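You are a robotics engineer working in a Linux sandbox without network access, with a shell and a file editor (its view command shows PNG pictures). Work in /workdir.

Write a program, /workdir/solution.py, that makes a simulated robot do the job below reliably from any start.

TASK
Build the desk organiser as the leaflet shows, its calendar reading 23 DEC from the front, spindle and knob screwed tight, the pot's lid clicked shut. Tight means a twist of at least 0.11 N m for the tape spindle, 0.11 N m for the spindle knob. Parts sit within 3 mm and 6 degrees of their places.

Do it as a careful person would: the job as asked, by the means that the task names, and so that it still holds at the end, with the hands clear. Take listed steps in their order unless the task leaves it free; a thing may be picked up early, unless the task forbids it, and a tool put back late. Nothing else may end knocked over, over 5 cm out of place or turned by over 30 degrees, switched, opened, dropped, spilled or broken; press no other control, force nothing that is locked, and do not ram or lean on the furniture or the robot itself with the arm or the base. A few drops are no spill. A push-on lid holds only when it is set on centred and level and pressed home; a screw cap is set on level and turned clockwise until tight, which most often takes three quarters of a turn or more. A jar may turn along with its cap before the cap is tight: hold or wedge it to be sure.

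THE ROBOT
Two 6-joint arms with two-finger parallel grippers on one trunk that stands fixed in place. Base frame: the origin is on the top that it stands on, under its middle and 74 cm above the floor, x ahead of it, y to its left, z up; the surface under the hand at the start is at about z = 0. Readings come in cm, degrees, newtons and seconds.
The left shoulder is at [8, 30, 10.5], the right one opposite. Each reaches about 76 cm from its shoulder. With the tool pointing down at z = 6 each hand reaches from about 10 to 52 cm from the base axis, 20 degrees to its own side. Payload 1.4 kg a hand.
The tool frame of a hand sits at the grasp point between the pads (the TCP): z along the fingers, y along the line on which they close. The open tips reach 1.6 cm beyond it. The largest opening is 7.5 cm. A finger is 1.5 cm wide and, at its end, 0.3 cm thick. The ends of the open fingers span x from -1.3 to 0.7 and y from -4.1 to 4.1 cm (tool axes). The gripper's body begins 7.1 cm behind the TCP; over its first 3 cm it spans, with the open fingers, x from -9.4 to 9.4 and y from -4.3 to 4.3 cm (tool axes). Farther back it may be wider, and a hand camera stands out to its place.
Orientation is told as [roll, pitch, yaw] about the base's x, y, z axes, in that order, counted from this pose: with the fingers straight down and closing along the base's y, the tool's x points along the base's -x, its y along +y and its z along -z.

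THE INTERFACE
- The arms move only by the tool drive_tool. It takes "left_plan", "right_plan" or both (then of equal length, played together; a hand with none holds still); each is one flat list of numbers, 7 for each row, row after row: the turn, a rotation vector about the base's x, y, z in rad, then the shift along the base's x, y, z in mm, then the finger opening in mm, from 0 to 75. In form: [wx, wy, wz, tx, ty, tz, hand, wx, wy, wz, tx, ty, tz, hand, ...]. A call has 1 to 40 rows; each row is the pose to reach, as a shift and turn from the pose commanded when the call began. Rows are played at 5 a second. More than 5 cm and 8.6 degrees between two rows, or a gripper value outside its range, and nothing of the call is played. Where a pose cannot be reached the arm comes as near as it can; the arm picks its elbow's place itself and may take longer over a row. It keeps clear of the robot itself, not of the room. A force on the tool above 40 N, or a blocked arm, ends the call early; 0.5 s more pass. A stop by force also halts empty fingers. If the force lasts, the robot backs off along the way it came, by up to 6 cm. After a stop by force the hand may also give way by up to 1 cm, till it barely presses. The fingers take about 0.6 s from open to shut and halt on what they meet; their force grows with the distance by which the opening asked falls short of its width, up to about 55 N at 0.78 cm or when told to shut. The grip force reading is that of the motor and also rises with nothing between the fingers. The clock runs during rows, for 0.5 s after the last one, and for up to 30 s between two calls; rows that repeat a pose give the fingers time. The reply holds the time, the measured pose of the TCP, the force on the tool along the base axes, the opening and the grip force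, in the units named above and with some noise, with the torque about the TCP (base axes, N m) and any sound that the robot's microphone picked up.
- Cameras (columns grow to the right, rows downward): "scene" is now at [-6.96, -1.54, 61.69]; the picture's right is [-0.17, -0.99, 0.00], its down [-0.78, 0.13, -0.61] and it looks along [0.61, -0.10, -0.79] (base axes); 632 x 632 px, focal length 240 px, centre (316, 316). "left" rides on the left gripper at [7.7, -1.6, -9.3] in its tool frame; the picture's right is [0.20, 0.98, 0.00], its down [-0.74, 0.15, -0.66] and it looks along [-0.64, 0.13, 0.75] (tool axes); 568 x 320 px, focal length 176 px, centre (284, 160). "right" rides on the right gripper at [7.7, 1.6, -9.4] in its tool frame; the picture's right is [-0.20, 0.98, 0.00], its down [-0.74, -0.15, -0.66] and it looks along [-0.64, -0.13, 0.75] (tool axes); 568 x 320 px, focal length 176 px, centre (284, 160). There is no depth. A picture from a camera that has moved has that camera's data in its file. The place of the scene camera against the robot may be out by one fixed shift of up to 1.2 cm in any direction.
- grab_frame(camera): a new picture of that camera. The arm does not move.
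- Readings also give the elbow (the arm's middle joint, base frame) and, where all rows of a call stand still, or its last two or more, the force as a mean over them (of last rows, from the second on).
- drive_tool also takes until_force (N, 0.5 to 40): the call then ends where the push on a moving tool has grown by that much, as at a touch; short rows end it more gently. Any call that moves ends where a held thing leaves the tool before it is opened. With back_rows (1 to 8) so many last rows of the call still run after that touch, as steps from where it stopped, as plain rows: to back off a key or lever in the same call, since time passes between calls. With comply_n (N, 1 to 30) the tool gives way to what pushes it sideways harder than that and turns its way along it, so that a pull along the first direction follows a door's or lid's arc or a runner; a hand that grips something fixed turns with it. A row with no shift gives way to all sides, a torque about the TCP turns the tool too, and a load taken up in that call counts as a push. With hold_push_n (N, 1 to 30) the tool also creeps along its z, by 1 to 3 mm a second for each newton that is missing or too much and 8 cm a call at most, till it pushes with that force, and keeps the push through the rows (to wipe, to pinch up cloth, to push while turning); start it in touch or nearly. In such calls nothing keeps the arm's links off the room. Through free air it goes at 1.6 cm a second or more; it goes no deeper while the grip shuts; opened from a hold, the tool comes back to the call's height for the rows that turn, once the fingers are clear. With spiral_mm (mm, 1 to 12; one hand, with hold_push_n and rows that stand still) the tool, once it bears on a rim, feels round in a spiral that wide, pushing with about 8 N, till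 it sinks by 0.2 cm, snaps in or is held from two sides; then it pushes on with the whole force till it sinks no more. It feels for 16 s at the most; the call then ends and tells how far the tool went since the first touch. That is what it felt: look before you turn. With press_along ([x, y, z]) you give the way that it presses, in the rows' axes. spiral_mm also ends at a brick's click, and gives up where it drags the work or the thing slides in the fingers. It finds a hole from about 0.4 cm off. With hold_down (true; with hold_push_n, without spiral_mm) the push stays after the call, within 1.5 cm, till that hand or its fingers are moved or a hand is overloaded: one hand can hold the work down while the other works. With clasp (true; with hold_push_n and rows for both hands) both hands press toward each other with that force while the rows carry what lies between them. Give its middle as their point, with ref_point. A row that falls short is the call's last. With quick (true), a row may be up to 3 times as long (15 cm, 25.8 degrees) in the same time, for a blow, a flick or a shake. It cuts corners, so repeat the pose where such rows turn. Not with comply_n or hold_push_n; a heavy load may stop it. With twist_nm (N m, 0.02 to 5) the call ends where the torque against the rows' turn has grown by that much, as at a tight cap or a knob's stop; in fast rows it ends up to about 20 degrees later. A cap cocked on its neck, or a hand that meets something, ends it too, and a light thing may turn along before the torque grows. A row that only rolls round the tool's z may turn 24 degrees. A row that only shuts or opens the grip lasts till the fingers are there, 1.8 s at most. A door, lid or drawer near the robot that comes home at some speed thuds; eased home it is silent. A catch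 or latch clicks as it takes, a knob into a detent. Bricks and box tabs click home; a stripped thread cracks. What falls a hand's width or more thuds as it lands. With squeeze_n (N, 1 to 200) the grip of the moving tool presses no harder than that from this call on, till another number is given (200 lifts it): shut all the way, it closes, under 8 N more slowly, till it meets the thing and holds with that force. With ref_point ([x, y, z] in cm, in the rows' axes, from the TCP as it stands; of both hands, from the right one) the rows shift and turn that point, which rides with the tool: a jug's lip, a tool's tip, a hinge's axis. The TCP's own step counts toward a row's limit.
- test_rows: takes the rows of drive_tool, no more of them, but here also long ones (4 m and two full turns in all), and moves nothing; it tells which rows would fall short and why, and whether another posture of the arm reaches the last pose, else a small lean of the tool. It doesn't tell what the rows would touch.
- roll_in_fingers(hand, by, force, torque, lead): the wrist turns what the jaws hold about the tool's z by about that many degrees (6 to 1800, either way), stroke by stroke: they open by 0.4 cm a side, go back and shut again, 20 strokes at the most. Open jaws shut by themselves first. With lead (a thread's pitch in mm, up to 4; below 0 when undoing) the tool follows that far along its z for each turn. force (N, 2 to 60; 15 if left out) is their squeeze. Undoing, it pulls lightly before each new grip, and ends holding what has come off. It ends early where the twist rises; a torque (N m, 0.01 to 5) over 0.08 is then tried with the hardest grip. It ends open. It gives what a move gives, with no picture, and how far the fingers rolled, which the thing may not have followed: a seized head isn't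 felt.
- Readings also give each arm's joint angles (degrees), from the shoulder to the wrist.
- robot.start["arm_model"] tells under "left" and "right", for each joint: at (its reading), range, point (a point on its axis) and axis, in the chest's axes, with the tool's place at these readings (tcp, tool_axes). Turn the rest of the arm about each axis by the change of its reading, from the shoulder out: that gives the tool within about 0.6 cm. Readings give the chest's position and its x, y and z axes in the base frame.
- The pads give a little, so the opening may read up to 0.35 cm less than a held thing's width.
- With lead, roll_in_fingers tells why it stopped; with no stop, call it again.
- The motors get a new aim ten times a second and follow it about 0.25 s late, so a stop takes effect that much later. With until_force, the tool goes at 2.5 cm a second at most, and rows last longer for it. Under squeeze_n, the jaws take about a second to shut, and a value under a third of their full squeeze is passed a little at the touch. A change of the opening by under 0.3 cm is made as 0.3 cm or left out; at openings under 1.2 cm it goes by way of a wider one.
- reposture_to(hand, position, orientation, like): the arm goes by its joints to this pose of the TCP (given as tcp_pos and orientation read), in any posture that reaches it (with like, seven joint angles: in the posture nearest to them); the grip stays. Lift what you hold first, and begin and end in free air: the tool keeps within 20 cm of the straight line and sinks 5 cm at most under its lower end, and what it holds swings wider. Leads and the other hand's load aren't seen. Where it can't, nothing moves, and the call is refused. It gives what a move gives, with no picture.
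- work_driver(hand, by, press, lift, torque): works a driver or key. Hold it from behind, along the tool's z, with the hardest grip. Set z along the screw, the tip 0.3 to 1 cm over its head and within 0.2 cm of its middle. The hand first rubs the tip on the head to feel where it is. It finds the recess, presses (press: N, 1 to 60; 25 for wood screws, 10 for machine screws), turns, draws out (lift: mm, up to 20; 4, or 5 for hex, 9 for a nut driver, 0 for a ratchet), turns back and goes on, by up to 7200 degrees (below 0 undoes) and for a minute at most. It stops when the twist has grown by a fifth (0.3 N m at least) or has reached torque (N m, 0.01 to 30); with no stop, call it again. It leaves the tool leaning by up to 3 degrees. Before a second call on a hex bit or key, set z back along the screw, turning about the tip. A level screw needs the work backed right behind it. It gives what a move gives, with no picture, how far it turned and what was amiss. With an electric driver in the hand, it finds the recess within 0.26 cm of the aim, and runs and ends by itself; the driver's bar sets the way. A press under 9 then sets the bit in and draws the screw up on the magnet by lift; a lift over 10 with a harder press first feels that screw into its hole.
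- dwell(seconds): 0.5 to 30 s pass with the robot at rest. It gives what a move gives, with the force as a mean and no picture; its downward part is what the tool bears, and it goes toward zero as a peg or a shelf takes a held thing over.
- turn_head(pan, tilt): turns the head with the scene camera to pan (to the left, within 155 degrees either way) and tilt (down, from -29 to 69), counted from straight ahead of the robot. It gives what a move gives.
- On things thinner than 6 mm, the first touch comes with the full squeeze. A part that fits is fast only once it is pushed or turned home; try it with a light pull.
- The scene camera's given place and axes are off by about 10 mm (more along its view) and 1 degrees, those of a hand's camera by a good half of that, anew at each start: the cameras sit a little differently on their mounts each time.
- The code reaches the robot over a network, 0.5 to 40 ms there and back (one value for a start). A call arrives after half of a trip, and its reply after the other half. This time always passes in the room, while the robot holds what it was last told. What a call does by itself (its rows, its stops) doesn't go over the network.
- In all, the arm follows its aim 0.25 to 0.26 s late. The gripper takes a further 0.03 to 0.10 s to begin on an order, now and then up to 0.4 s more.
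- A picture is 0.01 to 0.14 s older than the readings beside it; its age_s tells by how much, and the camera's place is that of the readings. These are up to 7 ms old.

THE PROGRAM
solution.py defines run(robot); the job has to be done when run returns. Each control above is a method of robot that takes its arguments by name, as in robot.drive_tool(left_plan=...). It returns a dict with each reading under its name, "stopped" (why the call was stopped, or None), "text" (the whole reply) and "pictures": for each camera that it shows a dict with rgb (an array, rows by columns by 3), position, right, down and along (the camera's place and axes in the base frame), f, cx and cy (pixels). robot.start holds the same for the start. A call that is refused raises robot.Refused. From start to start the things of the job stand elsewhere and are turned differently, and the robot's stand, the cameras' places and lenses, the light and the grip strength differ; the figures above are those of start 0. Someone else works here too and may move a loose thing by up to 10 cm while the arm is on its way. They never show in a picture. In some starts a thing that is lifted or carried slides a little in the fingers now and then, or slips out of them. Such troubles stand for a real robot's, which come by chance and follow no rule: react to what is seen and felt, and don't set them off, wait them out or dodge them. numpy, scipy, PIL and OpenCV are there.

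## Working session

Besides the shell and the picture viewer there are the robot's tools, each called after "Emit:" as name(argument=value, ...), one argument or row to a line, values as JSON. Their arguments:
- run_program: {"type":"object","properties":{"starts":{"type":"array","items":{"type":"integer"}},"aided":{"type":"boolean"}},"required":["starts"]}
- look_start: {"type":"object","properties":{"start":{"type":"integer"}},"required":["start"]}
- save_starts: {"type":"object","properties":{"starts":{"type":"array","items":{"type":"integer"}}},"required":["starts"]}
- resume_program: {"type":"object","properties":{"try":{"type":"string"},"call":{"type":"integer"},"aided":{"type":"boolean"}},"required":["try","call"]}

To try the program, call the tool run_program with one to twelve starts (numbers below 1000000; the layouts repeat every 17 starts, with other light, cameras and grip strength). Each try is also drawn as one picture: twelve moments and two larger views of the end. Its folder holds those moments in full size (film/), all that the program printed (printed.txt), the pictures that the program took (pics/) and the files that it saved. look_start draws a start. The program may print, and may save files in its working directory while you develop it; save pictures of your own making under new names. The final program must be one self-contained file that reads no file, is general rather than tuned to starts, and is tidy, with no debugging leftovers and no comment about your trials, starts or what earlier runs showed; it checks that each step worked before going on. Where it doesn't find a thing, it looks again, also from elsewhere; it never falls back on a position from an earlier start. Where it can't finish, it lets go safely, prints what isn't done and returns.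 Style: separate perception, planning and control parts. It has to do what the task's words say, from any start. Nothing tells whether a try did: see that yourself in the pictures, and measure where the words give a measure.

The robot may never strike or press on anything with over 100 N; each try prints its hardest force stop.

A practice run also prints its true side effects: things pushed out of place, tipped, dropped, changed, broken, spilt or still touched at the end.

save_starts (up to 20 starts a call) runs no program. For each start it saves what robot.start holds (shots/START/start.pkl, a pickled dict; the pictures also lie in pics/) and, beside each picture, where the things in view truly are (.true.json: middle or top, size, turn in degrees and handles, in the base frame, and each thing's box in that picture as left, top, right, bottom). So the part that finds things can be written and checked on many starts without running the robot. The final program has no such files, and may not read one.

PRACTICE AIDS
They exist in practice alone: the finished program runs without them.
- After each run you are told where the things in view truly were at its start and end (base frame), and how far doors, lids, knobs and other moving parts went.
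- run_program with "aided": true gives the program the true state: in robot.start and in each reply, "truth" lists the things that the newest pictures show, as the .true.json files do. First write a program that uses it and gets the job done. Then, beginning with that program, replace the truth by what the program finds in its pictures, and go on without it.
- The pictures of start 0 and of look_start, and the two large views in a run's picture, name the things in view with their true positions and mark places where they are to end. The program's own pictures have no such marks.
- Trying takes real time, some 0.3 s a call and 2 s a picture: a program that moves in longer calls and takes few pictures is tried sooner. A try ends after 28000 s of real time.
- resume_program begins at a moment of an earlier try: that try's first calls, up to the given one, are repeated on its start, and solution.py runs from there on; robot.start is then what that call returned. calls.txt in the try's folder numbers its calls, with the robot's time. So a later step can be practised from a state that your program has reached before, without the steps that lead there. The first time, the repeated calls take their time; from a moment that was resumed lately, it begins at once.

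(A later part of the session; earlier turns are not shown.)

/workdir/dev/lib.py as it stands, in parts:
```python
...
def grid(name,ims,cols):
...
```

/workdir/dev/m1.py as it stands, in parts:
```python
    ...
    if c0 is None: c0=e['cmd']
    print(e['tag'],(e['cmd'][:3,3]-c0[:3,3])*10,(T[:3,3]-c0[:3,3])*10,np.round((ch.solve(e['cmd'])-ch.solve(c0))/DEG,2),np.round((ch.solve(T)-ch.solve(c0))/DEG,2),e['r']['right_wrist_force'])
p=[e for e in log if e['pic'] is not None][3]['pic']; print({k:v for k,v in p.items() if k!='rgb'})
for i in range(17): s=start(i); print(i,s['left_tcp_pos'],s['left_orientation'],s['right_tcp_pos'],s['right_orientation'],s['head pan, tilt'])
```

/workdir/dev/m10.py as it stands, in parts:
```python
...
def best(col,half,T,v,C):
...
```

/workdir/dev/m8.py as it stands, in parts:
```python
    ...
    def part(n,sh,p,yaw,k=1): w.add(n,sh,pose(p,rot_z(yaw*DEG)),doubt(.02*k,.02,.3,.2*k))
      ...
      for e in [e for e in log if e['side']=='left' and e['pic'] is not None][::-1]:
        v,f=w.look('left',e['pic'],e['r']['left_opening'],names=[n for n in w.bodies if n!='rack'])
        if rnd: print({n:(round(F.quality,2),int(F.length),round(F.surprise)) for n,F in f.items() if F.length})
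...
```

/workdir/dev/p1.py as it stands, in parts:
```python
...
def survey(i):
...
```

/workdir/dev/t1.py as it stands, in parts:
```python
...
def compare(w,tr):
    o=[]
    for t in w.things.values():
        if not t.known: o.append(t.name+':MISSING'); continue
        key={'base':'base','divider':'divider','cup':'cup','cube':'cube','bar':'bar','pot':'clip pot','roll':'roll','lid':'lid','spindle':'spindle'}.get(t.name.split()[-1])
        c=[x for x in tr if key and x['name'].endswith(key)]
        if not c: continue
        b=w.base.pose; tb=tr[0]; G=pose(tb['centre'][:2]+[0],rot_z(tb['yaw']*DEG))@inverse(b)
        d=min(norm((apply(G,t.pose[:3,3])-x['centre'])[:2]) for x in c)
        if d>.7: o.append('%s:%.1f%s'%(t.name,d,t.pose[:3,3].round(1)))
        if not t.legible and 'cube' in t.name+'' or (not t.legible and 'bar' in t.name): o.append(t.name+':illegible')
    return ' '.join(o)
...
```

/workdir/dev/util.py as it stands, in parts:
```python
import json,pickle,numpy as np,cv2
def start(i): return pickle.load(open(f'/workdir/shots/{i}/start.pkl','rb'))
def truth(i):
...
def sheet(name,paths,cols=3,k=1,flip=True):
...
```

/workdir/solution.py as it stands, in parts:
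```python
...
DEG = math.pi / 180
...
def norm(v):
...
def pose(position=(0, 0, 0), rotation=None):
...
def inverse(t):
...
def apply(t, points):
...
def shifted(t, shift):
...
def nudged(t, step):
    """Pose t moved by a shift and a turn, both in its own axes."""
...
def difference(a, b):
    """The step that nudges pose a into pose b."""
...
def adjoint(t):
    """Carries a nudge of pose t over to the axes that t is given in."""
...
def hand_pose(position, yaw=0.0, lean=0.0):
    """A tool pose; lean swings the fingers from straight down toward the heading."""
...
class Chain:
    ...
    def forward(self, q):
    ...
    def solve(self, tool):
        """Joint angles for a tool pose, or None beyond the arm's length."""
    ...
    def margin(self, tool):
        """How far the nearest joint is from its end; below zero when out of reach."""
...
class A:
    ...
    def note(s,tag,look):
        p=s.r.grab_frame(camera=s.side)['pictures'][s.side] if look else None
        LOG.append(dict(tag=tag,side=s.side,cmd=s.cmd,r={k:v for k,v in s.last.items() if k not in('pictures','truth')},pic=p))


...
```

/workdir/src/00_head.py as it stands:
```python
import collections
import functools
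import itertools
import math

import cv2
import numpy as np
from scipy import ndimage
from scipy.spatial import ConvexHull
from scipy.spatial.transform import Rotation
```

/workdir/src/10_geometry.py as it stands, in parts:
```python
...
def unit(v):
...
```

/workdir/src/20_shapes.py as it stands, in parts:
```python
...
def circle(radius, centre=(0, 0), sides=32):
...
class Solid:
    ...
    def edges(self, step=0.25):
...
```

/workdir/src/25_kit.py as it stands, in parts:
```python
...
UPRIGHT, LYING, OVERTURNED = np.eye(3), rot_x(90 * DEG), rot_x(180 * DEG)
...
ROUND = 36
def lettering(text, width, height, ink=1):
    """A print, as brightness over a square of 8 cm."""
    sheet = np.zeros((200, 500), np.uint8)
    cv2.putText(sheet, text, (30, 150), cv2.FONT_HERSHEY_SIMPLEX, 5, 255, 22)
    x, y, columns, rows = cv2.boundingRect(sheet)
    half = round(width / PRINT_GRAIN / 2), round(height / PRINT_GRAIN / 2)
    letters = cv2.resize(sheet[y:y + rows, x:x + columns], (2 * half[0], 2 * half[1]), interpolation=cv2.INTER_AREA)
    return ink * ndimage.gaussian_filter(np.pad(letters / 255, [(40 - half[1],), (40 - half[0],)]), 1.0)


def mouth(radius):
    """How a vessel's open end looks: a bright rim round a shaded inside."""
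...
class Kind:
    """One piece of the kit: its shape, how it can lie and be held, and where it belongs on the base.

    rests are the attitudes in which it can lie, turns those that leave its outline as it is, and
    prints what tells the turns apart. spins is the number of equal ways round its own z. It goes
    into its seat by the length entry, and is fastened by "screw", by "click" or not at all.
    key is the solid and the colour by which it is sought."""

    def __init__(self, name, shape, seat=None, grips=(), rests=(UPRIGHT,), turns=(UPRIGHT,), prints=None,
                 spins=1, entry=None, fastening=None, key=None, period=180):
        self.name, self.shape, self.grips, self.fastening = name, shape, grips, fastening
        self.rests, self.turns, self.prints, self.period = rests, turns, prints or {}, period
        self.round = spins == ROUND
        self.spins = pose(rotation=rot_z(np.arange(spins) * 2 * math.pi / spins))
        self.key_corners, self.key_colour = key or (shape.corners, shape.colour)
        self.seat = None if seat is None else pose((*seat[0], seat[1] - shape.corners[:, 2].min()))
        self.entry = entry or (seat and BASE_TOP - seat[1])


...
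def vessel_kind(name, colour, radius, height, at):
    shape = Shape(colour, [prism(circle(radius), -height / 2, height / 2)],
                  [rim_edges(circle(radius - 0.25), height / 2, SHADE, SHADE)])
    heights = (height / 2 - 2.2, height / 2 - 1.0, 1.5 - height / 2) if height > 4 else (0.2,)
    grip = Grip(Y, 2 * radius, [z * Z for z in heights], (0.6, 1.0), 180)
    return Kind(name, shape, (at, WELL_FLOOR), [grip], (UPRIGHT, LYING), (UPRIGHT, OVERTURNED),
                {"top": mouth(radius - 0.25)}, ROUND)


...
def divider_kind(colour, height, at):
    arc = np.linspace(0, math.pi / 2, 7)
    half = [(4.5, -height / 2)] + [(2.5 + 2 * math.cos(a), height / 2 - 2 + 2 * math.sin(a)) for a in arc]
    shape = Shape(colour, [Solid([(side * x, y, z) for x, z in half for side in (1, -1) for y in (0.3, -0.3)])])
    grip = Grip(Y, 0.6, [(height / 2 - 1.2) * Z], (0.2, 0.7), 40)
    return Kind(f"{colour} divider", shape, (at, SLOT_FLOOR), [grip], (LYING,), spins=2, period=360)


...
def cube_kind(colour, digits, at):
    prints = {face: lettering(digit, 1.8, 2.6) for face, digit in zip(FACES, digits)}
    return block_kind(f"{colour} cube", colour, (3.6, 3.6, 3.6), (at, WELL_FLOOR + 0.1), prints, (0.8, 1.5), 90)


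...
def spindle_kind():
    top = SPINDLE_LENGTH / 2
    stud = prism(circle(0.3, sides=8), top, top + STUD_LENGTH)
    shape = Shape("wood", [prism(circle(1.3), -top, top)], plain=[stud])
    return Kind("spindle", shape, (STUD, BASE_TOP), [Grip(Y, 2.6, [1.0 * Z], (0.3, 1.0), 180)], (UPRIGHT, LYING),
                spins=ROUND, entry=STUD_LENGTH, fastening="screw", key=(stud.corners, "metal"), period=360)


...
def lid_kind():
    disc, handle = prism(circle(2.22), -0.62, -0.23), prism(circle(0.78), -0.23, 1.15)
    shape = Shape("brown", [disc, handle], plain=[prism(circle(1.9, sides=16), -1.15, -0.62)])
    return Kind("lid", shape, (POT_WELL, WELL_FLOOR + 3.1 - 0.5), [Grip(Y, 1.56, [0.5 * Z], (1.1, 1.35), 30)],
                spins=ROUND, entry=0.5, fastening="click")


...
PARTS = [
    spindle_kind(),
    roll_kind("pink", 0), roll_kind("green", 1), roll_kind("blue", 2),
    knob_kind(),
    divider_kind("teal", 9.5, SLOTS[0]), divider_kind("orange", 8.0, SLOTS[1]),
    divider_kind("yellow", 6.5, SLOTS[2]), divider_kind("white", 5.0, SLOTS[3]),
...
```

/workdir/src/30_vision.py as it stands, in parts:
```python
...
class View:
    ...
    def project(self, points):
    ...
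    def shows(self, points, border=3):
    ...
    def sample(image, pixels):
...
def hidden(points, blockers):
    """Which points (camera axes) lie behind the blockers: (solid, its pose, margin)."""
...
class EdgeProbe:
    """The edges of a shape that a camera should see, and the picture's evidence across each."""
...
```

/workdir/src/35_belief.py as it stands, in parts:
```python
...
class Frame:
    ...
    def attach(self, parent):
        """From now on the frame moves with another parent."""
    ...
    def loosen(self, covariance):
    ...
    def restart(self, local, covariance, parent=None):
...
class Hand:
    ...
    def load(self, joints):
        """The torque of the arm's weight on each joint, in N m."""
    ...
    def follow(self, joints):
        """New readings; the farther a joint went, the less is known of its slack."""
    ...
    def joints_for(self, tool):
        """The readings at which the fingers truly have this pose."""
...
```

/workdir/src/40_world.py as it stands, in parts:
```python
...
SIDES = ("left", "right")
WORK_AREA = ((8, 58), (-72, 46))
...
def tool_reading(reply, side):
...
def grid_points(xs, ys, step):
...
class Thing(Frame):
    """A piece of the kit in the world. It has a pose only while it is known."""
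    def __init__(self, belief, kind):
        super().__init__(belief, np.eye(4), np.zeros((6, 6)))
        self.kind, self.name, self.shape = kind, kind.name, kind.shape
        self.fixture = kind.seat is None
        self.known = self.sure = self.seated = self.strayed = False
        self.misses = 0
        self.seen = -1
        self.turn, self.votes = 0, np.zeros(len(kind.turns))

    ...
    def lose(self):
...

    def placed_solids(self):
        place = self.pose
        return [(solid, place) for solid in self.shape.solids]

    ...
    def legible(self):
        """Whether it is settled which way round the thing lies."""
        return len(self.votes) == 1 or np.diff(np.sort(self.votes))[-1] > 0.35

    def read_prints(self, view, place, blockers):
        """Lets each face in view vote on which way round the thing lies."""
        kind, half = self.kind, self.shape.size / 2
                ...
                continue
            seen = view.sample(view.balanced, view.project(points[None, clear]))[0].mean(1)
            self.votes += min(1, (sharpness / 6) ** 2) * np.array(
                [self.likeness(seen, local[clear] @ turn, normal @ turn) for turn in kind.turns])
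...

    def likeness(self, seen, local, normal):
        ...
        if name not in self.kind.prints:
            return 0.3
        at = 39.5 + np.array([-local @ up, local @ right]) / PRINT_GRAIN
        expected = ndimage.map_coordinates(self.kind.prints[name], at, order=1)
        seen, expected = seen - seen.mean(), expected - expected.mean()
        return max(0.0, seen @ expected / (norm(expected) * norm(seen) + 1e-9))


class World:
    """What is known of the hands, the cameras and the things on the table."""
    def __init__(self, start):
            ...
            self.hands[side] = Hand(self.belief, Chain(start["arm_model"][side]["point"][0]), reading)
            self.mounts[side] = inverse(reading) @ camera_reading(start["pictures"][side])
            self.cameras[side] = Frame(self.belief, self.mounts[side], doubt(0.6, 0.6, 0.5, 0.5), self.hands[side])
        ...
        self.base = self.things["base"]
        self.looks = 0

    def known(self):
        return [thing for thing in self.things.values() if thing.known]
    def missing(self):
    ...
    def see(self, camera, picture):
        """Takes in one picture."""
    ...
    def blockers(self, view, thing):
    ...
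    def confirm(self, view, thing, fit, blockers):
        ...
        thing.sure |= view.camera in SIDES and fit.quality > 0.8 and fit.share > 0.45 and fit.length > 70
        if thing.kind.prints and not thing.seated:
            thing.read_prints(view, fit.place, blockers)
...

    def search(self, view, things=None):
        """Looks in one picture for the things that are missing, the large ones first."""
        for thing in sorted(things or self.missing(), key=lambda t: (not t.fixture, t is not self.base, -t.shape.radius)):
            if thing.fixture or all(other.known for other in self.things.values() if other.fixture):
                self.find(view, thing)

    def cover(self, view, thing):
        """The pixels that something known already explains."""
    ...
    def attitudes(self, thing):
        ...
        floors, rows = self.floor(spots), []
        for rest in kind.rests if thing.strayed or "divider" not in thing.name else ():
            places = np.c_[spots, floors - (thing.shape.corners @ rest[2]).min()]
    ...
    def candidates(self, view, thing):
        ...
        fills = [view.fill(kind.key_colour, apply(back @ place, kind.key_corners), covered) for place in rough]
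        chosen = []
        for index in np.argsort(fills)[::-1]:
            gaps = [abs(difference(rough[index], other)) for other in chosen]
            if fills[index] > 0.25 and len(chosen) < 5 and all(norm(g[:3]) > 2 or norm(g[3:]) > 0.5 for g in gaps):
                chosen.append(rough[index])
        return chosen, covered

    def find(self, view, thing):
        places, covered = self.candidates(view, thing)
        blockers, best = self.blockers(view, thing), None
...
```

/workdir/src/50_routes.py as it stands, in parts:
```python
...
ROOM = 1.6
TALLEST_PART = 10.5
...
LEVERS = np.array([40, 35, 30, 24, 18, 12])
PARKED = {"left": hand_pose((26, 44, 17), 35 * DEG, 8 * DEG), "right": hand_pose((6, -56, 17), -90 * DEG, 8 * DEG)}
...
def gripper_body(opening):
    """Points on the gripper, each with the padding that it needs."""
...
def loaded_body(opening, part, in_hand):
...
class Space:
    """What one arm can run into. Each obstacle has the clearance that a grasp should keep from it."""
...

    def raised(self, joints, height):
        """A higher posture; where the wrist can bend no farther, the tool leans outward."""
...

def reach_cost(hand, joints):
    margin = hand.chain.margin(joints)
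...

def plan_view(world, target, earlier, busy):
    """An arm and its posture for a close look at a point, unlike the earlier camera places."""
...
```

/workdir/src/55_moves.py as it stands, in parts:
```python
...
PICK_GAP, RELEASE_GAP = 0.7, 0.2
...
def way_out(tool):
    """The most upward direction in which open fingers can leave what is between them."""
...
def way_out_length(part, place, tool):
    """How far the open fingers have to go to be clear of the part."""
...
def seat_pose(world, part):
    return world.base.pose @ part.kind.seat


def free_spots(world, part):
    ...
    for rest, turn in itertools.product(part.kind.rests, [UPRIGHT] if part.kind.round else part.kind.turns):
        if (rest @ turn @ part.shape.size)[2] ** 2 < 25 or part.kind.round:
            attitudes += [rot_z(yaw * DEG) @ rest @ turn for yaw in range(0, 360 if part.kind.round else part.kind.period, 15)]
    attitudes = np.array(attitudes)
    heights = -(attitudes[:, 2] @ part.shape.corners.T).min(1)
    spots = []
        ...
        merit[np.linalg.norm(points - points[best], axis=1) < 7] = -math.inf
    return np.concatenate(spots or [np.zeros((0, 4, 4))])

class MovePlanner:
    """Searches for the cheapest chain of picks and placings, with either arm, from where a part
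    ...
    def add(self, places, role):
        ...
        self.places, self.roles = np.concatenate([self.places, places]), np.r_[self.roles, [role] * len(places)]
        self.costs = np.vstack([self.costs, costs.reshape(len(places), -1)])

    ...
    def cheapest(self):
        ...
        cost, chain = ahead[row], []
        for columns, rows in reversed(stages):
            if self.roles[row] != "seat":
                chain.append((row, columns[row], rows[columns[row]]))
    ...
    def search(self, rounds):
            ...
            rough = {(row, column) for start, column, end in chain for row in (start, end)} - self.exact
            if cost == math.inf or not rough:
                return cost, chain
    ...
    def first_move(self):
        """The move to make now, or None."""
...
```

```bash
cd /workdir; python3 - <<'E'
p='src/00_head.py'; s=open(p).read()
s=s.replace("from scipy.spatial import","from scipy.sparse.csgraph import dijkstra\nfrom scipy.spatial import",1); open(p,'w').write(s)
p='src/50_routes.py'; s=open(p).read()
a=s.index('    def raised(self'); b=s.index('def reach_cost')
s=s[:a]+'''    def clearance(self, joints, body):
        """For each posture, its clearance and how little a route should like it."""
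        gaps = self.gaps(joints, body)
        clearance = np.minimum(gaps.min(1), gaps[:, 0] - TALLEST_PART * self.blind)
        return clearance, 0.5 * np.maximum(2 * ROOM - clearance, 0) ** 2 + 0.3 * np.maximum(TALLEST_PART + ROOM - gaps[:, 0], 0)

    def waypoints(self, start, end, count, random):
        """Postures above and between two others; where the wrist can bend no farther, the tool leans outward."""
        chain = self.hand.chain
        shifts = random.normal(0, 0.4, (count, 3))
        shifts[:6], shifts[:, 2] = 0, 1
        shifts *= np.r_[1.5, 3, 5, 7, 10, 13, random.uniform(2, 16, count - 6)][:, None]
        a, b = (chain.solve(shifted(chain.forward(joints), shifts)) for joints in (start, end))
        middles = a + random.uniform(0, 1, (count, 6)) * (b - a)
        middles += random.normal((0, -8, 4, 0, 0, 0), (5, 12, 12, 8, 8, 15), (count, 6)) * DEG
        return np.clip(np.vstack([a, b, middles]), chain.LOW + DEG, chain.HIGH - DEG)

    def route(self, start, end, body, count=24):
        """The postures and clearances along a safe way, or None. Legs are checked once they look best."""
        nodes = np.vstack([start, end, self.waypoints(start, end, count, np.random.default_rng(count))])
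        clearance, dislike = self.clearance(nodes, body)

        def needed(joints):
            away = np.linalg.norm((joints[:, None] - nodes[:2]) * LEVERS, axis=2)
            return np.minimum((clearance[:2] - 0.15 + 0.1 * np.maximum(away - 8, 0)).min(1), ROOM)

        lengths = np.linalg.norm((nodes[:, None] - nodes) * LEVERS, axis=2)
        weights = np.where(clearance >= needed(nodes), 1 + dislike, math.inf)
        costs, legs = lengths * (weights[:, None] + weights) / 2 + 1, {}
        while len(legs) < 25 * count:
            _, before = dijkstra(costs, indices=0, return_predecessors=True)
            if before[1] < 0:
                break
            way = [(before[1], 1)]
            while way[0][0]:
                way.insert(0, (before[way[0][0]], way[0][0]))
            if all(leg in legs for leg in way):
                return [np.concatenate(column) for column in zip(*(legs[leg] for leg in way))]
            for a, b in set(way) - set(legs):
                joints = np.linspace(nodes[a], nodes[b], 2 + int(lengths[a, b] / 1.5))
                gaps, dislikes = self.clearance(joints, body)
                legs[a, b] = joints, gaps
                costs[a, b] = lengths[a, b] * (1 + dislikes.mean()) + 1 if (gaps >= needed(joints)).all() else math.inf
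        return self.route(start, end, body, 3 * count) if count < 70 else None


'''+s[b:]
open(p,'w').write(s)

p='src/25_kit.py'; s=open(p).read()
s=s.replace('''    rests are the attitudes in which it can lie, turns those that leave its outline as it is, and
    prints what tells the turns apart. spins is the number of equal ways round its own z. It goes
    into its seat by the length entry, and is fastened by "screw", by "click" or not at all.
    key is the solid and the colour by which it is sought."""

    def __init__(self, name, shape, seat=None, grips=(), rests=(UPRIGHT,), turns=(UPRIGHT,), prints=None,
                 spins=1, entry=None, fastening=None, key=None, period=180):
        self.name, self.shape, self.grips, self.fastening = name, shape, grips, fastening
        self.rests, self.turns, self.prints, self.period = rests, turns, prints or {}, period
''','''    rests are the attitudes in which it is put down, falls those in which it may also end up, turns
    those that leave its outline as it is, and prints what tells the turns apart. spins is the
    number of equal ways round its own z. It goes into its seat on the carrier by the length entry,
    and is fastened by "screw", by "click" or not at all. key is the solid and colour to seek."""

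    def __init__(self, name, shape, seat=None, grips=(), rests=(UPRIGHT,), falls=(), turns=(UPRIGHT,), prints=None,
                 spins=1, carrier="base", entry=None, fastening=None, key=None, period=180):
        self.name, self.shape, self.grips, self.carrier, self.fastening = name, shape, grips, carrier, fastening
        self.rests, self.falls, self.turns, self.prints, self.period = rests, falls, turns, prints or {}, period
''')
s=s.replace('''[grip], (UPRIGHT, LYING), (UPRIGHT, OVERTURNED),
                {"top": mouth(radius - 0.25)}, ROUND)''','''[grip], (UPRIGHT, LYING), turns=(UPRIGHT, OVERTURNED),
                prints={"top": mouth(radius - 0.25)}, spins=ROUND)''')
s=s.replace('''[grip], (UPRIGHT, LYING),
                spins=ROUND, entry=SPINDLE''','''[grip], falls=(LYING,),
                spins=ROUND, entry=SPINDLE''')
s=s.replace("[grip], (LYING,), spins=2","[grip], (), (LYING,), spins=2")
s=s.replace("(0.3, 1.0), 180)], (UPRIGHT, LYING),","(0.3, 1.0), 180)], falls=(LYING,),")
s=s.replace('spins=ROUND, entry=0.5, fastening="click")','spins=ROUND, carrier="pot", entry=0.5, fastening="click")')
open(p,'w').write(s)

p='src/40_world.py'; s=open(p).read()
s=s.replace('''kind.rests if thing.strayed or "divider" not in thing.name else ():''','kind.rests + kind.falls * thing.strayed:')
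s=s.replace('''        chosen = []
        for index in np.argsort(fills)[::-1]:
            gaps = [abs(difference(rough[index], other)) for other in chosen]
            if fills[index] > 0.25 and len(chosen) < 5 and all(norm(g[:3]) > 2 or norm(g[3:]) > 0.5 for g in gaps):
                chosen.append(rough[index])
''','''        chosen = []
        for index in np.argsort(fills)[::-1]:
            if fills[index] < 0.25 or len(chosen) == 6:
                break
            gaps = [difference(rough[index], other) for other in chosen]
            near = [gap for gap in gaps if norm(gap[:3]) < 5]
            if len(near) < 3 and all(norm(gap[:3]) > 2 or norm(gap[3:]) > 0.5 for gap in near):
                chosen.append(rough[index])
''')
s=s.replace('''        for thing in sorted(things or self.missing(), key=lambda t: (not t.fixture, t is not self.base, -t.shape.radius)):
            if thing.fixture or all(other.known for other in self.things.values() if other.fixture):
                self.find(view, thing)
''','''        for thing in sorted(self.missing(), key=lambda t: (not t.fixture, t.name == "leaflet", -t.shape.radius)):
            if thing.fixture or all(other.known for other in self.things.values() if other.fixture):
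                self.find(view, thing)
        points = apply(inverse(self.cameras[view.camera].pose), self.ground)
        clear = view.shows(points, 12)
        clear[clear] = ~hidden(points[clear], self.blockers(view, None))
        self.searched += clear * (view.focal / np.linalg.norm(points, axis=1) / 5) ** 2
''').replace("def search(self, view, things=None):","def search(self, view):")
s=s.replace('''        self.looks = 0

    def known''','''        self.ground = np.insert(grid_points(*WORK_AREA, 3.0), 2, 2.5, axis=1)
        self.searched = np.zeros(len(self.ground))
        self.looks = 0

    def read(self, reply):
        for side, hand in self.hands.items():
            hand.follow(hand.chain.solve(tool_reading(reply, side)))
            hand.opening = reply[f"{side}_opening"]

    def grasped(self, part, hand, grasp):
        """The pads have centred the part between them, and it now moves with the hand."""
        grasp = nudged(grasp, difference(part.pose @ grasp, hand.pose) * [1, 0, 1, 0, 1, 0])
        part.restart(inverse(grasp), part.play(grasp, 0.08, 0.03, 0.7, 1.5), hand)
        part.seated = False

    def known''')
s=s.replace('''    def placed_solids(self):''','''    def play(self, grasp, slide, across, cant, swing):
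        """The covariance of the part between the pads, from spreads in cm and degrees."""
        slopes = adjoint(grasp) * [slide, across, slide, cant * DEG, swing * DEG, cant * DEG]
        slopes[5] *= not self.kind.round
        return slopes @ slopes.T

    def placed_solids(self):''')
open(p,'w').write(s)

p='src/55_moves.py'; s=open(p).read()
s=s.replace('''    return world.base.pose @ part.kind.seat
''','''    seat, carrier = world.base.pose @ part.kind.seat, world.things[part.kind.carrier]
    if carrier is not world.base:
        seat = shifted(seat, (carrier.pose - seat_pose(world, carrier))[:3, 3] * [1, 1, 0])
    return seat
''')
s=s.replace('''            if cost == math.inf or not rough:''','''            if not rough:''')
s=s.replace('''        for columns, rows in reversed(stages):
            if self.roles[row] != "seat":''','''        for columns, rows in reversed(stages):
            if cost < math.inf and self.roles[row] != "seat":''')
s=s.replace("    return np.concatenate(spots or [np.zeros((0, 4, 4))])","    return np.reshape(spots, (-1, 4, 4))")
s=s.replace('''        if (rest @ turn @ part.shape.size)[2] ** 2 < 25 or part.kind.round:''','''        if abs(rest @ turn @ part.shape.size)[2] < 5 or part.kind.round:''')
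s=s.replace("    attitudes = np.array(attitudes)\n","    attitudes = np.reshape(attitudes, (-1, 3, 3))\n")
s=s.replace("costs.reshape(len(places), -1)","costs.reshape(-1, self.costs.shape[1])")
open(p,'w').write(s)
E
cat > src/60_arm.py <<'E'
# ---------------------------------------------------------------------------
# Control: moving one arm
# ---------------------------------------------------------------------------


class Setback(Exception):
    """A step did not go as planned."""


class Arm:
    """Brings a hand's true pose where it is wanted. Friction makes each joint trail its command."""

    TRAIL = np.array([0.15, 0.24, 0.2, 0.16, 0.22, 0.22]) * DEG

    def __init__(self, robot, world, side):
        self.robot, self.world, self.side = robot, world, side
        self.hand = world.hands[side]
        self.chain = self.hand.chain
        self.command, self.opening = self.hand.joints, self.hand.opening
        self.load = None

    def drive(self, rows, **options):
        """Plays rows of joint commands in one call."""
        origin, tools = self.chain.forward(self.command), self.chain.forward(np.array(rows))
        turns = Rotation.from_matrix(tools[:, :3, :3] @ origin[:3, :3].T).as_rotvec()
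        plan = np.c_[turns, 10 * (tools[:, :3, 3] - origin[:3, 3]), np.full(len(tools), min(10 * self.opening, 75))]
        reply = self.robot.drive_tool(**{f"{self.side}_plan": plan.ravel().tolist()}, **options)
        self.world.read(reply)
        self.command = self.hand.joints if reply["stopped"] else rows[-1]
        return reply

    def play(self, path, speeds, **options):
        """Follows some postures at speeds in cm a row; tells whether nothing stopped the arm."""
        tools = self.chain.forward(path)
        steps = np.diff(path, axis=0)
        lengths = np.maximum(np.linalg.norm(np.diff(tools[:, :3, 3], axis=0), axis=1),
                             0.6 * np.linalg.norm(steps * LEVERS, axis=1))
        turns = Rotation.from_matrix(tools[1:, :3, :3] @ tools[:-1, :3, :3].swapaxes(1, 2)).magnitude()
        gone = lengths.cumsum() - lengths / 2
        speeds = np.minimum(speeds, 0.3 + 0.6 * np.minimum(gone, lengths.sum() - gone))
        times = np.r_[0, (np.maximum(lengths / speeds, turns / (7 * DEG)) + 1e-6).cumsum()]
        ticks = np.linspace(0, times[-1], math.ceil(times[-1]) + 1)
        postures = np.transpose([np.interp(ticks, times, column) for column in path.T])
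        rows, lead, last = [], self.command - self.hand.joints, self.hand.joints
        for joints in postures[1:]:
            moving = abs(joints - last) > 0.04 * DEG
            lead, last = np.where(moving, self.TRAIL * np.sign(joints - last), lead), np.where(moving, joints, last)
            rows.append(joints + lead)
        rows.append(rows[-1])
        for chunk in np.array_split(rows, math.ceil(len(rows) / 40)):
            if self.drive(chunk, **options)["stopped"]:
                return False
        return True

    def relax(self):
        """In free air the command cannot be far from the readings."""
        self.command = self.hand.joints + np.clip(self.command - self.hand.joints, -1.2 * self.TRAIL, 1.2 * self.TRAIL)

    def glide(self, goal, speed=1.5, **options):
        """Moves the tool along a straight line."""
        step = difference(self.hand.pose, goal)
        shares = np.linspace(0, 1, 3 + int(2 * norm(step[:3]) + 20 * norm(step[3:])))
        path = self.hand.joints_for(np.array([nudged(self.hand.pose, share * step) for share in shares]))
        if self.chain.margin(path[1:]).min() < -0.4 * DEG:
            raise Setback("out of reach")
        path[0] = self.hand.joints
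        return self.play(path, speed, **options)

    def move(self, goal, speed=1.5):
        """A straight move through free air."""
        if not self.glide(goal, speed):
            raise Setback("the arm was stopped")
        self.relax()

    def settle(self, goal, tolerance, point=(0, 0, 0)):
        """Corrects the tool's pose until a point in its axes is in place."""
        for _ in range(4):
            miss = apply(goal, point) - apply(self.hand.pose, point)
            trace("settle", miss, difference(self.hand.pose, goal)[3:] / DEG)
            if norm(miss * [1, 1, 0.5]) < tolerance and norm(difference(self.hand.pose, goal)[3:]) < 0.6 * DEG:
                break
            self.move(goal)

    def travel(self, joints):
        """Goes to a posture, round everything that is known."""
        width = max(self.hand.opening, self.opening)
        body = loaded_body(width, self.load, self.load.local) if self.load else gripper_body(width)
        route = Space(self.world, self.side).route(self.hand.joints, joints, body)
        if route is None:
            raise Setback("no free way")
        if not self.play(route[0], np.clip(route[1][1:], 0.8, 3.0 if self.load else 3.5)):
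            raise Setback("the arm was stopped")
        self.relax()

    def grip(self, opening, **options):
        self.opening = opening
        self.drive([self.command] * 2, **options)
E
cat > src/70_job.py <<'E'
# ---------------------------------------------------------------------------
# The job
# ---------------------------------------------------------------------------

TIGHT = 0.11
SQUEEZE = 25


class Job:
    def __init__(self, robot):
        self.robot = robot
        self.world = World(robot.start)
        self.arms = {side: Arm(robot, self.world, side) for side in SIDES}
        self.busy = None

    def park(self, side):
        arm = self.arms[side]
        arm.opening = WIDEST
        arm.travel(arm.hand.joints_for(PARKED[side]))

    def use(self, side):
        """One arm works at a time, while the other waits aside."""
        if self.busy not in (None, side):
            self.park(self.busy)
        self.busy = side
        return self.arms[side]

    def look(self, camera):
        world = self.world
        before = len(world.missing())
        view = world.see(camera, self.robot.grab_frame(camera=camera)["pictures"][camera])
        if len(world.missing()) > before:
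            world.searched *= 0
        if world.missing():
            world.search(view)
        trace_view(world, view)
        return view

    def begin(self):
        """Gets the arms out of the way and takes stock of the table."""
        for side, arm in self.arms.items():
            arm.move(hand_pose(np.r_[arm.hand.pose[:2, 3], 15], 0, 6 * DEG))
            self.world.see(side, self.robot.start["pictures"][side]) if False else None
            self.park(side)
            self.world.see(side, self.robot.grab_frame(camera=side)["pictures"][side])
        self.world.search(self.look("scene"))
        self.locate()

    def locate(self):
        """Looks round until every thing has been made out from close by."""
        world, earlier = self.world, collections.defaultdict(list)
        for count in range(30):
            name, target = next_sight(world, self.busy)
            if name is None:
                return
            side, joints = plan_view(world, target, earlier[name], self.busy)
            trace("view", name, target, side)
            if side is None:
                raise Setback(f"no view of the {name}")
            arm = self.use(side)
            arm.opening = WIDEST
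            arm.travel(joints)
            self.look(side)
            earlier[name].append(world.cameras[side].pose[:3, 3])
            if len(earlier[name]) >= 3:
                world.things[name].doubted()
        raise Setback(f"the {name} was not found")

    def pick(self, part, move):
        arm, planned = self.use(move.side), part.pose
        tool = planned @ move.grasp
        lift = way_out_length(part, planned, tool) * way_out(tool)
        arm.opening = min(move.width + 2 * PICK_GAP, WIDEST)
        arm.travel(arm.hand.joints_for(shifted(tool, lift)))
        self.look(move.side)
        shift = difference(planned, part.pose)
        trace("pick", part.name, "seen", part.seen == self.world.looks, shift[:3], shift[3:] / DEG)
        if self.world.missing() or norm(shift[:3]) > 1.0 or norm(shift[3:]) > 15 * DEG:
            raise Setback("something has moved")
        if part.seen != self.world.looks:
            part.sure = False
            raise Setback(f"the {part.name} was not made out")
        tool = part.pose @ move.grasp
        arm.settle(shifted(tool, lift), 0.25)
        arm.move(tool, 1.0)
        arm.settle(tool, 0.08)
        arm.grip(0, squeeze_n=SQUEEZE)
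        trace("gripped", arm.hand.opening, move.width)
        if not -0.6 < arm.hand.opening - move.width < 0.3:
            arm.grip(min(move.width + 2 * PICK_GAP, WIDEST))
            arm.move(shifted(tool, lift))
            part.sure = False
            raise Setback(f"the fingers missed the {part.name}")
        self.world.grasped(part, arm.hand, move.grasp)
        arm.load = part
        arm.move(shifted(arm.hand.pose, 2.5 * Z), 0.8)

    def release(self, arm, move):
        part, arm.load = arm.load, None
        part.attach(None)
        part.loosen(part.play(np.eye(4), 0.08, 0.08, 1.0, 1.0))
        arm.grip(min(move.width + 2 * RELEASE_GAP, WIDEST))
        tool = arm.hand.pose
        arm.move(shifted(tool, way_out_length(part, part.pose, tool) * way_out(tool)), 1.0)

    def place(self, part, move):
        arm, world = self.arms[move.side], self.world
        entry = part.kind.entry if move.spot is None else 0.0

        def target():
            return move.spot if move.spot is not None else seat_pose(world, part) @ move.spin

        def tool_at(height):
            return shifted(target(), height * Z) @ inverse(part.local)

        def miss():
            return difference(target(), part.pose)

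        def look():
            part.loosen(part.play(inverse(part.local), 0.05, 0.01, 0.3, 1.0))
            self.look(move.side)
            trace("held", part.seen == world.looks, world.base.seen == world.looks, miss()[:3], miss()[3:] / DEG)

        arm.travel(arm.hand.joints_for(tool_at(entry + 2.0)))
        look()
        foot = apply(part.local, part.shape.corners[:, 2].min() * Z)
        if move.spot is not None:
            arm.move(tool_at(0.3), 0.8)
            arm.glide(tool_at(-0.05), 0.2)
        else:
            for attempt in range(4):
                arm.move(tool_at(entry + 0.35), 0.8)
                look()
                arm.settle(tool_at(entry + 0.3), 0.03, foot)
                arm.glide(tool_at(entry - 0.45), 0.15)
                trace("entered", entry, miss()[:3])
                if miss()[2] < entry - 0.25 or part.kind.fastening:
                    break
            arm.glide(tool_at(-0.08), 0.4) if not part.kind.fastening else None
            trace("down", miss()[:3])
            if part.kind.fastening == "screw":
                look()
                reply = self.robot.roll_in_fingers(hand=move.side, by=1080, force=25, torque=0.15, lead=1.5)
                world.read(reply)
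                arm.command = arm.hand.joints
                part.restart(target(), part.play(np.eye(4), 0.1, 0.1, 1, 1))
            if part.kind.fastening == "click":
                arm.drive([arm.command] * 10, hold_push_n=20)
                arm.command = arm.hand.joints
                trace("pressed", miss()[:3])
        self.release(arm, move)
        self.look(move.side)
        trace("released", part.seen == world.looks, miss()[:3], miss()[3:] / DEG)
        if move.spot is None:
            part.seated = True
            part.attach(world.base)

    def install(self, part):
        for attempt in range(8):
            try:
                self.locate()
                move = MovePlanner(self.world, part).first_move()
                if move is None:
                    raise Setback(f"no way to take the {part.name}")
                trace_move(self, part, move)
                self.pick(part, move)
                self.place(part, move)
            except Setback as setback:
                trace("SETBACK", setback)
                if any(arm.load for arm in self.arms.values()):
                    raise
            if part.seated:
                return


def run(robot):
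    job = Job(robot)
    job.begin()
    for kind in PARTS:
        job.install(job.world.things[kind.name])
    job.use(None)
E
sed -i '/if False else None/d' src/70_job.py
python3 - <<'E'
p='/workdir/src/50_routes.py'; s=open(p).read()
s=s.replace('''def plan_view(''','''def next_sight(world, busy):
    """The name of a thing that is still in doubt and the point to look at for it, or None twice."""
    here = world.hands[busy or "right"].pose[:3, 3]
    sights = [(thing.name, thing.pose[:3, 3]) for thing in world.known()
              if not (thing.fixture or thing.sure and thing.legible)]
    for thing in world.missing():
        near = np.exp(-0.5 * (np.linalg.norm(world.ground - world.likely_place(thing), axis=1) / 13) ** 2)
        chance = (near + 0.01) * np.exp(-world.searched) ** 0.7
        spread = np.exp(-(np.linalg.norm(world.ground[:, None] - world.ground, axis=2) / 8) ** 2)
        sights.append((thing.name, world.ground[(spread @ chance).argmax()]))
    return min(sights, key=lambda sight: norm(sight[1] - here), default=(None, None))


def plan_view(''')
open(p,'w').write(s)
p='/workdir/src/40_world.py'; s=open(p).read()
s=s.replace('''    def cover(self, view, thing):''','''    def likely_place(self, thing):
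        """Where a missing thing was last seen, else the board on which it comes."""
        board = self.things[thing.kind.board]
        return thing.pose[:3, 3] if thing.was_sure else board.pose[:3, 3] if board.known else self.ground.mean(0)

    def cover(self, view, thing):''')
s=s.replace("self.known = self.sure = self.seated = self.strayed = False\n","self.known = self.sure = self.was_sure = self.seated = self.strayed = False\n")
s=s.replace('''        if thing.kind.prints and not thing.seated:''','''        thing.was_sure |= thing.sure
        if thing.kind.prints and not thing.seated:''')
s=s.replace('''    def play(self, grasp''','''    def doubted(self):
        """Several looks have not settled the matter: any attitude may be the true one."""
        self.strayed = True
        if self.known and not self.sure:
            self.lose()

    def play(self, grasp''')
open(p,'w').write(s)
p='/workdir/src/25_kit.py'; s=open(p).read()
s=s.replace('''        self.round = spins == ROUND
''','''        self.round = spins == ROUND
        self.board = "tray" if self.round else "rack"
''')
open(p,'w').write(s)
E
cat > exp/trace.py <<'E'


# ---- development only ----
import pickle, time, os
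np.set_printoptions(precision=2, suppress=True, linewidth=200)
T0 = time.process_time(); NCALL = [0]; JOB = [None]
def trace(*a): print(' ', *[round(float(x), 2) if isinstance(x, (float, np.floating)) else x for x in a], flush=True)
def desc(T):
    z = T[:3, 2]; return '%s lean%.0f yaw%.0f' % (T[:3, 3].round(1), math.acos(min(1, -z[2])) / DEG, math.atan2(-T[0, 1], T[1, 1]) / DEG)
def trace_move(job, part, m):
    dest = m.spot if m.spot is not None else seat_pose(job.world, part) @ m.spin
    print('MOVE call %d cpu %d %s %s %s -> %s %s' % (NCALL[0], time.process_time() - T0, part.name, m.side, desc(part.pose @ m.grasp), desc(dest @ m.grasp), 'seat' if m.spot is None else 'spot'), flush=True)
    snapshot(job)
def snapshot(job):
    w = job.world; S = dict(cov=w.belief.covariance, busy=job.busy, world={k: getattr(w, k) for k in ('mounts', 'whites', 'searched', 'looks')}, members=[], arms={s: (a.command, a.opening) for s, a in job.arms.items()})
    for m in w.belief.members:
        d = {k: v for k, v in m.__dict__.items() if k not in ('belief', 'kind', 'shape', 'chain', 'parent')}
        if hasattr(m, 'parent'): d['parent'] = None if m.parent is None else w.belief.members.index(m.parent)
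        S['members'].append(d)
    pickle.dump(S, open('snap%04d.pkl' % NCALL[0], 'wb'))
def restore(job, path):
    S = pickle.load(open(path, 'rb')); w = job.world; w.belief.covariance = S['cov']; job.busy = S['busy']; w.__dict__.update(S['world'])
    for m, d in zip(w.belief.members, S['members']):
        m.__dict__.update(d)
        if d.get('parent') is not None: m.parent = w.belief.members[d['parent']]
    for s, a in job.arms.items(): a.command, a.opening = S['arms'][s]
def trace_view(w, v):
    k = 2; a = cv2.resize((255 * (v.rgb / 255.) ** .75).astype('u1'), None, fx=k, fy=k, interpolation=cv2.INTER_CUBIC); C = w.cameras[v.camera].pose
    for t in w.known():
        P = inverse(C) @ t.pose
        if not v.shows(apply(P, t.shape.edges[::8, :3])).any(): continue
        pr = EdgeProbe(v, t.shape, P, C[2, :3], w.blockers(v, t))
        for x, y in v.project(apply(P, pr.local)): cv2.circle(a, (int((x + .5) * k * 4), int((y + .5) * k * 4)), 3, (0, 255, 0) if t.seen == w.looks else (255, 0, 0), -1, cv2.LINE_AA, 2)
    cv2.imwrite('o%04d.jpg' % NCALL[0], (a if v.camera == 'scene' else a[::-1, ::-1])[..., ::-1])
    odd = [t.name + ('' if t.known else ':missing') + ('' if t.sure or not t.known else '?') + ('' if t.legible else ':illegible') for t in w.things.values() if not t.fixture and not (t.sure and t.legible) or not t.known]
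    print('  look', NCALL[0], v.camera, ', '.join(odd), flush=True)
class Spy:
    def __init__(s, robot): s.robot = robot; s.start = robot.start; s.Refused = robot.Refused; s.log = []
    def __getattr__(s, name):
        def call(**kw):
            r = getattr(s.robot, name)(**kw); NCALL[0] += 1
            s.log.append((name, kw, {k: v for k, v in r.items() if k != 'pictures'}, {c: {k: v for k, v in p.items() if k != 'rgb'} for c, p in r.get('pictures', {}).items()}))
            if name != 'grab_frame':
                keys = ('clock', 'left', 'right', 'chest', 'head pan')
                extra = [l for l in r['text'].split('\n') if l.strip() and not l.startswith(keys)]
                side = kw.get('hand') or ('left' if 'left_plan' in kw else 'right')
                if extra or r['stopped'] or VERBOSE: print('   >', NCALL[0], name, {k: v for k, v in kw.items() if 'plan' not in k}, 't', r['clock'], 'F', r.get(side + '_wrist_force'), 'grip', r.get(side + '_opening'), r.get(side + '_gripper_force'), 'STOP' if r['stopped'] else '', extra, flush=True)
            return r
        return call
VERBOSE = False; RESUME = None; ONLY = None
real_run = run
def run(robot):
    spy = Spy(robot)
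    try:
        if RESUME is None and ONLY is None: return real_run(spy)
        if RESUME:
            NCALL[0] = int(RESUME[-8:-4]); spy.start = pickle.load(open(os.path.dirname(RESUME) + '/start.pkl', 'rb'))
        pickle.dump(spy.start, open('start.pkl', 'wb'))
        job = Job(spy)
        if RESUME: restore(job, RESUME)
        else: job.begin()
        for kind in PARTS:
            t = job.world.things[kind.name]
            if not t.seated and (ONLY is None or kind.name in ONLY): job.install(t)
    finally:
        pickle.dump(spy.log, open('log.pkl', 'wb')); pickle.dump(spy.start, open('start.pkl', 'wb')); print('calls', NCALL[0], 'cpu', time.process_time() - T0)
E
cat > mk.sh <<'E'
#!/bin/bash
# usage: mk.sh ['python lines appended']  -> development build of solution.py
cd /workdir; ./b.sh src/*.py exp/trace.py; printf '%s\n' "$1" >> solution.py; python3 -m py_compile solution.py
E
chmod +x mk.sh; cd dev; sed -i "s/^exec(.*/trace=trace_view=trace_move=lambda *a:None\n&/" lib.py; OMP_NUM_THREADS=1 python3 p1.py 1 | cut -c1-170
```

```text
786
1 orange cube:illegible []
  spindle        right [ 32.6 -53.2   4.5] lean  0 yaw  60 -> [ 25.2 -31.2   5.5] lean  0 yaw  -0 seat cost 6.3 n2 0.0s route (40, 2.0) 0.1s
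  pink roll      right [ 44.3 -66.5   2. ] lean  7 yaw-160 -> [ 25.2 -31.4   3.9] lean  8 yaw -80 seat cost 7.7 n12 0.1s route (60, 1.2) 0.1s
  green roll     right [ 24.8 -42.    2.9] lean  0 yaw -90 -> [ 25.2 -31.2   5.4] lean  0 yaw  -0 seat cost 7.4 n318 1.2s route (35, 1.2) 0.1s
  blue roll      right [ 41.3 -50.1   2.8] lean  1 yaw  70 -> [ 25.2 -31.2   6.9] lean  0 yaw  -0 seat cost 7.5 n279 1.2s route (40, 1.2) 0.1s
  knob           right [ 37.3 -68.    1.9] lean  0 yaw  60 -> [ 25.2 -31.2   8.5] lean  0 yaw  -0 seat cost 6.9 n26 0.1s route (53, 2.0) 0.1s
  teal divider   left  [30.2 30.5  8.9] lean 15 yaw  90 -> [33.7 -8.   9.1] lean 15 yaw -90 seat cost 7.1 n2 0.0s route (65, 1.3) 0.1s
  orange divider left  [41.5 30.5  7.3] lean  8 yaw  90 -> [30.5 -8.   7.6] lean  7 yaw -90 seat cost 6.6 n2 0.0s route (63, 1.2) 0.1s
  yellow divider left  [24.6 30.6  5.9] lean  8 yaw  90 -> [27.3 -8.   6.1] lean  7 yaw -90 seat cost 6.5 n2 0.0s route (71, 1.3) 0.1s
  white divider  left  [35.8 30.5  4.4] lean  2 yaw -90 -> [24.1 -8.   4.6] lean  0 yaw -90 seat cost 6.5 n2 0.0s route (56, 1.2) 0.1s
  teal cube      right [44.2  6.2  2.8] lean 45 yaw  69 -> [ 26.  -15.7   4.2] lean 45 yaw 180 seat cost 16.8 n10 0.1s route (68, 1.0) 0.2s
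  orange cube    left  [32.5 17.5  4.2] lean  0 yaw -90 -> [19.   4.   2.6] lean  0 yaw-120 spot cost 13.1 n105 2.5s route (34, 2.4) 0.1s
  orange cube    right [19.   4.   2.6] lean  0 yaw -30 -> [ 27.  -19.7   3.9] lean  0 yaw -90 seat cost 6.9 n16 0.1s route (46, 0.4) 0.1s
  month bar      left  [25.  18.   4.6] lean 15 yaw -90 -> [ 23.4 -17.3   3.6] lean 15 yaw -90 seat cost 25.0 n126 1.6s route (56, 0.6) 0.1s
  pot            right [ 32.7 -40.8   3.5] lean  0 yaw-110 -> [ 25.2 -25.1   4. ] lean  0 yaw  70 seat cost 7.0 n140 0.7s route (51, 1.3) 0.1s
  lid            right [ 32.6 -47.    3.5] lean  0 yaw  60 -> [ 25.2 -25.1   6.6] lean  0 yaw  20 seat cost 6.4 n24 0.1s route (38, 1.6) 0.1s
  teal cup       right [ 48.1 -58.9   2.8] lean 45 yaw  -4 -> [ 32.6 -17.5   8.4] lean 45 yaw -90 seat cost 12.7 n4 0.0s route (47, 1.4) 0.1s
  orange cup     right [ 22.2 -61.3   6.6] lean  1 yaw -60 -> [ 32.6 -23.2   7.1] lean  0 yaw -60 seat cost 6.3 n7 0.1s route (50, 1.4) 0.1s
  yellow cup     right [ 40.6 -36.1   4.7] lean 13 yaw  90 -> [ 32.5 -29.4   5.6] lean  7 yaw -50 seat cost 6.7 n12 0.1s route (43, 1.4) 0.1s<string>:1355: RuntimeWarning: invalid value encountered in multiply
```

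```bash
cd /workdir; sed -i 's|costs, legs = lengths \* (weights\[:, None\] + weights) / 2 + 1, {}|costs, legs = (lengths + 1e-6) * (weights[:, None] + weights) / 2 + 1, {}|' src/50_routes.py; cd dev; cat > r1.py <<'E'
from p1 import *
CR=[]
orig=Thing.read_prints
def rp(self,view,place,blockers):
    if 'cube' in self.name:
        kind,half=self.kind,self.shape.size/2; first=place@pose(rotation=kind.turns[self.turn].T)
        for name,(normal,right,upv) in FACES.items():
            a,b=np.meshgrid(np.linspace(-1.8,1.8,72),np.linspace(1.8,-1.8,72)); pts=apply(first,(normal*half+a[...,None]*right+b[...,None]*upv))
            sh=-unit(pts.mean((0,1)))@first[:3,:3]@normal*view.focal/pts[...,2].mean()
            if sh>2 and view.shows(pts).all():
                im=np.clip(view.sample(view.balanced,view.project(pts))*220,0,255).astype('u1'); cv2.putText(im,'%.0f'%sh,(0,10),0,.4,(0,0,0)); CR.append(im)
    orig(self,view,place,blockers)
Thing.read_prints=rp
for i in (1,3,9):
    w=survey(i)
    for n in('teal cube','orange cube','month bar'): print(i,n,np.sort(w.things[n].votes)[::-1][:5].round(2))
k=w.things['orange cube'].kind
T=[np.dstack([cv2.resize((255*k.prints[f][22:58,22:58]).astype('u1'),(72,72))]*3) for f in FACES]
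grid('a',[up(x,1.3) for x in T+CR],16)
E
OMP_NUM_THREADS=1 python3 r1.py
```

```text
1 teal cube [2.48 1.96 1.91 1.85 1.68]
1 orange cube [2.99 2.72 1.95 1.8  1.78]
1 month bar [2.46 2.05 1.68 1.63 1.53]
3 teal cube [1.99 1.65 1.55 1.52 1.49]
3 orange cube [3.09 2.8  1.95 1.8  1.8 ]
3 month bar [2.49 2.   1.62 1.61 1.45]
9 teal cube [1.92 1.69 1.23 1.19 1.13]
9 orange cube [3.84 3.51 2.49 2.39 2.34]
9 month bar [2.67 2.13 1.75 1.71 1.6 ]
```

View /workdir/v/a.png

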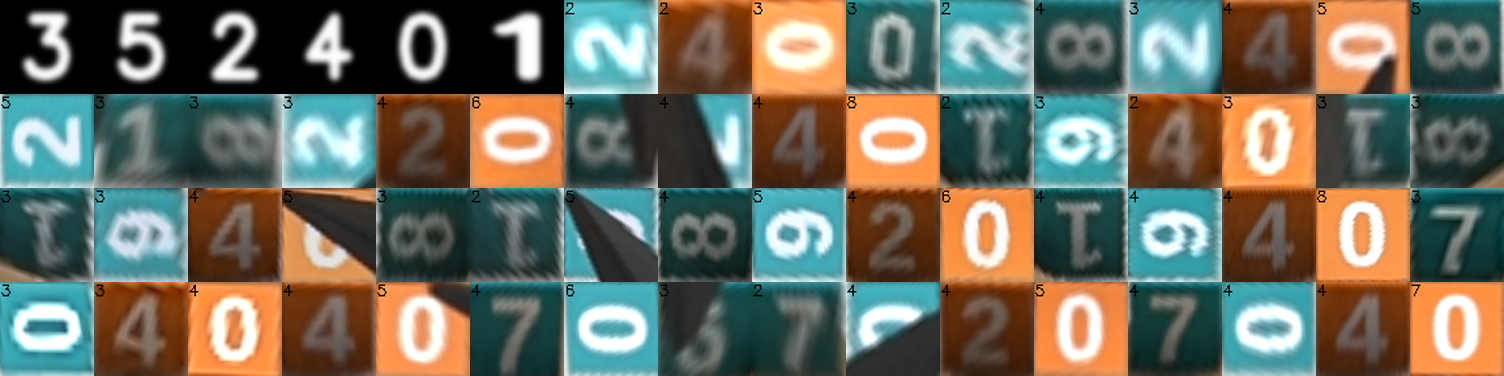

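```bash
cd /workdir; python3 - <<'E'
p='src/25_kit.py'; s=open(p).read()
s=s.replace('''5, 255, 22)
    x, y, columns, rows = cv2.boundingRect(sheet)
''','''5, 255, 22)
    x, y, columns, rows = cv2.boundingRect(sheet)
    if text == "1":
        columns = 2 * columns - 20
        sheet[y + rows - 18:y + rows, x:x + columns] = 255
''')
s=s.replace("lettering(digit, 1.8, 2.6)","lettering(digit, 1.75, 2.55)")
open(p,'w').write(s)
p='src/40_world.py'; s=open(p).read()
s=s.replace("min(1, (sharpness / 6) ** 2)","min(1, (sharpness / 4.5) ** 2)")
s=s.replace('''            return 0.3
''','''            return 0.15
''')
s=s.replace('''        return max(0.0, seen @ expected / (norm(expected) * norm(seen) + 1e-9))''','''        return -math.log(1.02 - max(0.0, seen @ expected / (norm(expected) * norm(seen) + 1e-9)) ** 2)''')
s=s.replace("np.diff(np.sort(self.votes))[-1] > 0.35","np.diff(np.sort(self.votes))[-1] > 0.6")
open(p,'w').write(s)
E
cd dev; sed -i "s/for n in('teal cube','orange cube','month bar')/for n in('teal cube','orange cube','month bar','pot','teal cup')/; s/^T=\[/k=w.things['teal cube'].kind\nT=[/" r1.py; OMP_NUM_THREADS=1 python3 r1.py; cd ..; ./mk.sh 'VERBOSE=True; ONLY=["pot","lid","teal cup","spindle","pink roll"]'
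```

```text
1 teal cube [6.89 3.65 3.28 2.78 2.49]
1 orange cube [7.44 6.5  2.19 2.15 1.99]
1 month bar [3.83 2.13 1.55 1.44 1.16]
1 pot [3.12 0.1 ]
1 teal cup [0.39 0.19]
3 teal cube [6.94 3.36 2.86 2.79 2.75]
3 orange cube [7.45 6.17 2.   1.99 1.9 ]
3 month bar [3.97 1.99 1.38 1.37 1.  ]
3 pot [2.88 0.16]
3 teal cup [ 0.09 -0.07]
9 teal cube [5.88 4.85 2.58 2.55 2.4 ]
9 orange cube [10.92  9.6   3.27  3.02  2.71]
9 month bar [4.39 2.18 1.59 1.52 1.2 ]
9 pot [3.95 0.17]
9 teal cup [3.3 0.1]
```

```bash
cd /workdir; python3 - <<'E'
p='src/40_world.py'; s=open(p).read()
s=s.replace('''            seen = view.sample(view.balanced, view.project(points[None, clear]))[0].mean(1)
''','''            seen = view.sample(view.balanced, view.project(points[None, clear]))[0] + 0.05
            seen = seen.max(1) / seen.max(1).mean() if kind.round else seen.min(1) / seen.min(1).mean()
''')
s=s.replace('''            return 0.15
''','''            return 0.8 * math.exp(-(seen.std() / 0.2) ** 2)
''')
s=s.replace('''        seen, expected = seen - seen.mean(), expected - expected.mean()
''','''        trend, both = np.c_[local @ up, local @ right, np.ones(len(local))], np.c_[seen, expected]
        seen, expected = (both - trend @ np.linalg.lstsq(trend, both)[0]).T
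''')
open(p,'w').write(s)
E
cd dev; OMP_NUM_THREADS=1 python3 r1.py; cd ..; ./mk.sh 'VERBOSE=True; ONLY=["pot","lid","teal cup","spindle","pink roll"]'
```

```text
1 teal cube [7.41 4.13 3.67 2.95 2.84]
1 orange cube [8.39 6.68 2.39 2.29 2.25]
1 month bar [5.06 3.16 2.29 2.17 2.06]
1 pot [ 3.31 -0.18]
1 teal cup [0.56 0.47]
3 teal cube [7.56 3.5  3.24 2.79 2.71]
3 orange cube [9.   6.92 2.29 2.23 2.2 ]
3 month bar [4.64 2.65 1.98 1.98 1.58]
3 pot [ 3.19 -0.16]
3 teal cup [0.27 0.09]
9 teal cube [5.83 4.65 2.68 2.6  2.45]
9 orange cube [12.28 10.15  3.52  3.28  3.17]
9 month bar [5.38 3.06 2.29 2.21 1.92]
9 pot [ 4.11 -0.17]
9 teal cup [ 3.25 -0.18]
```

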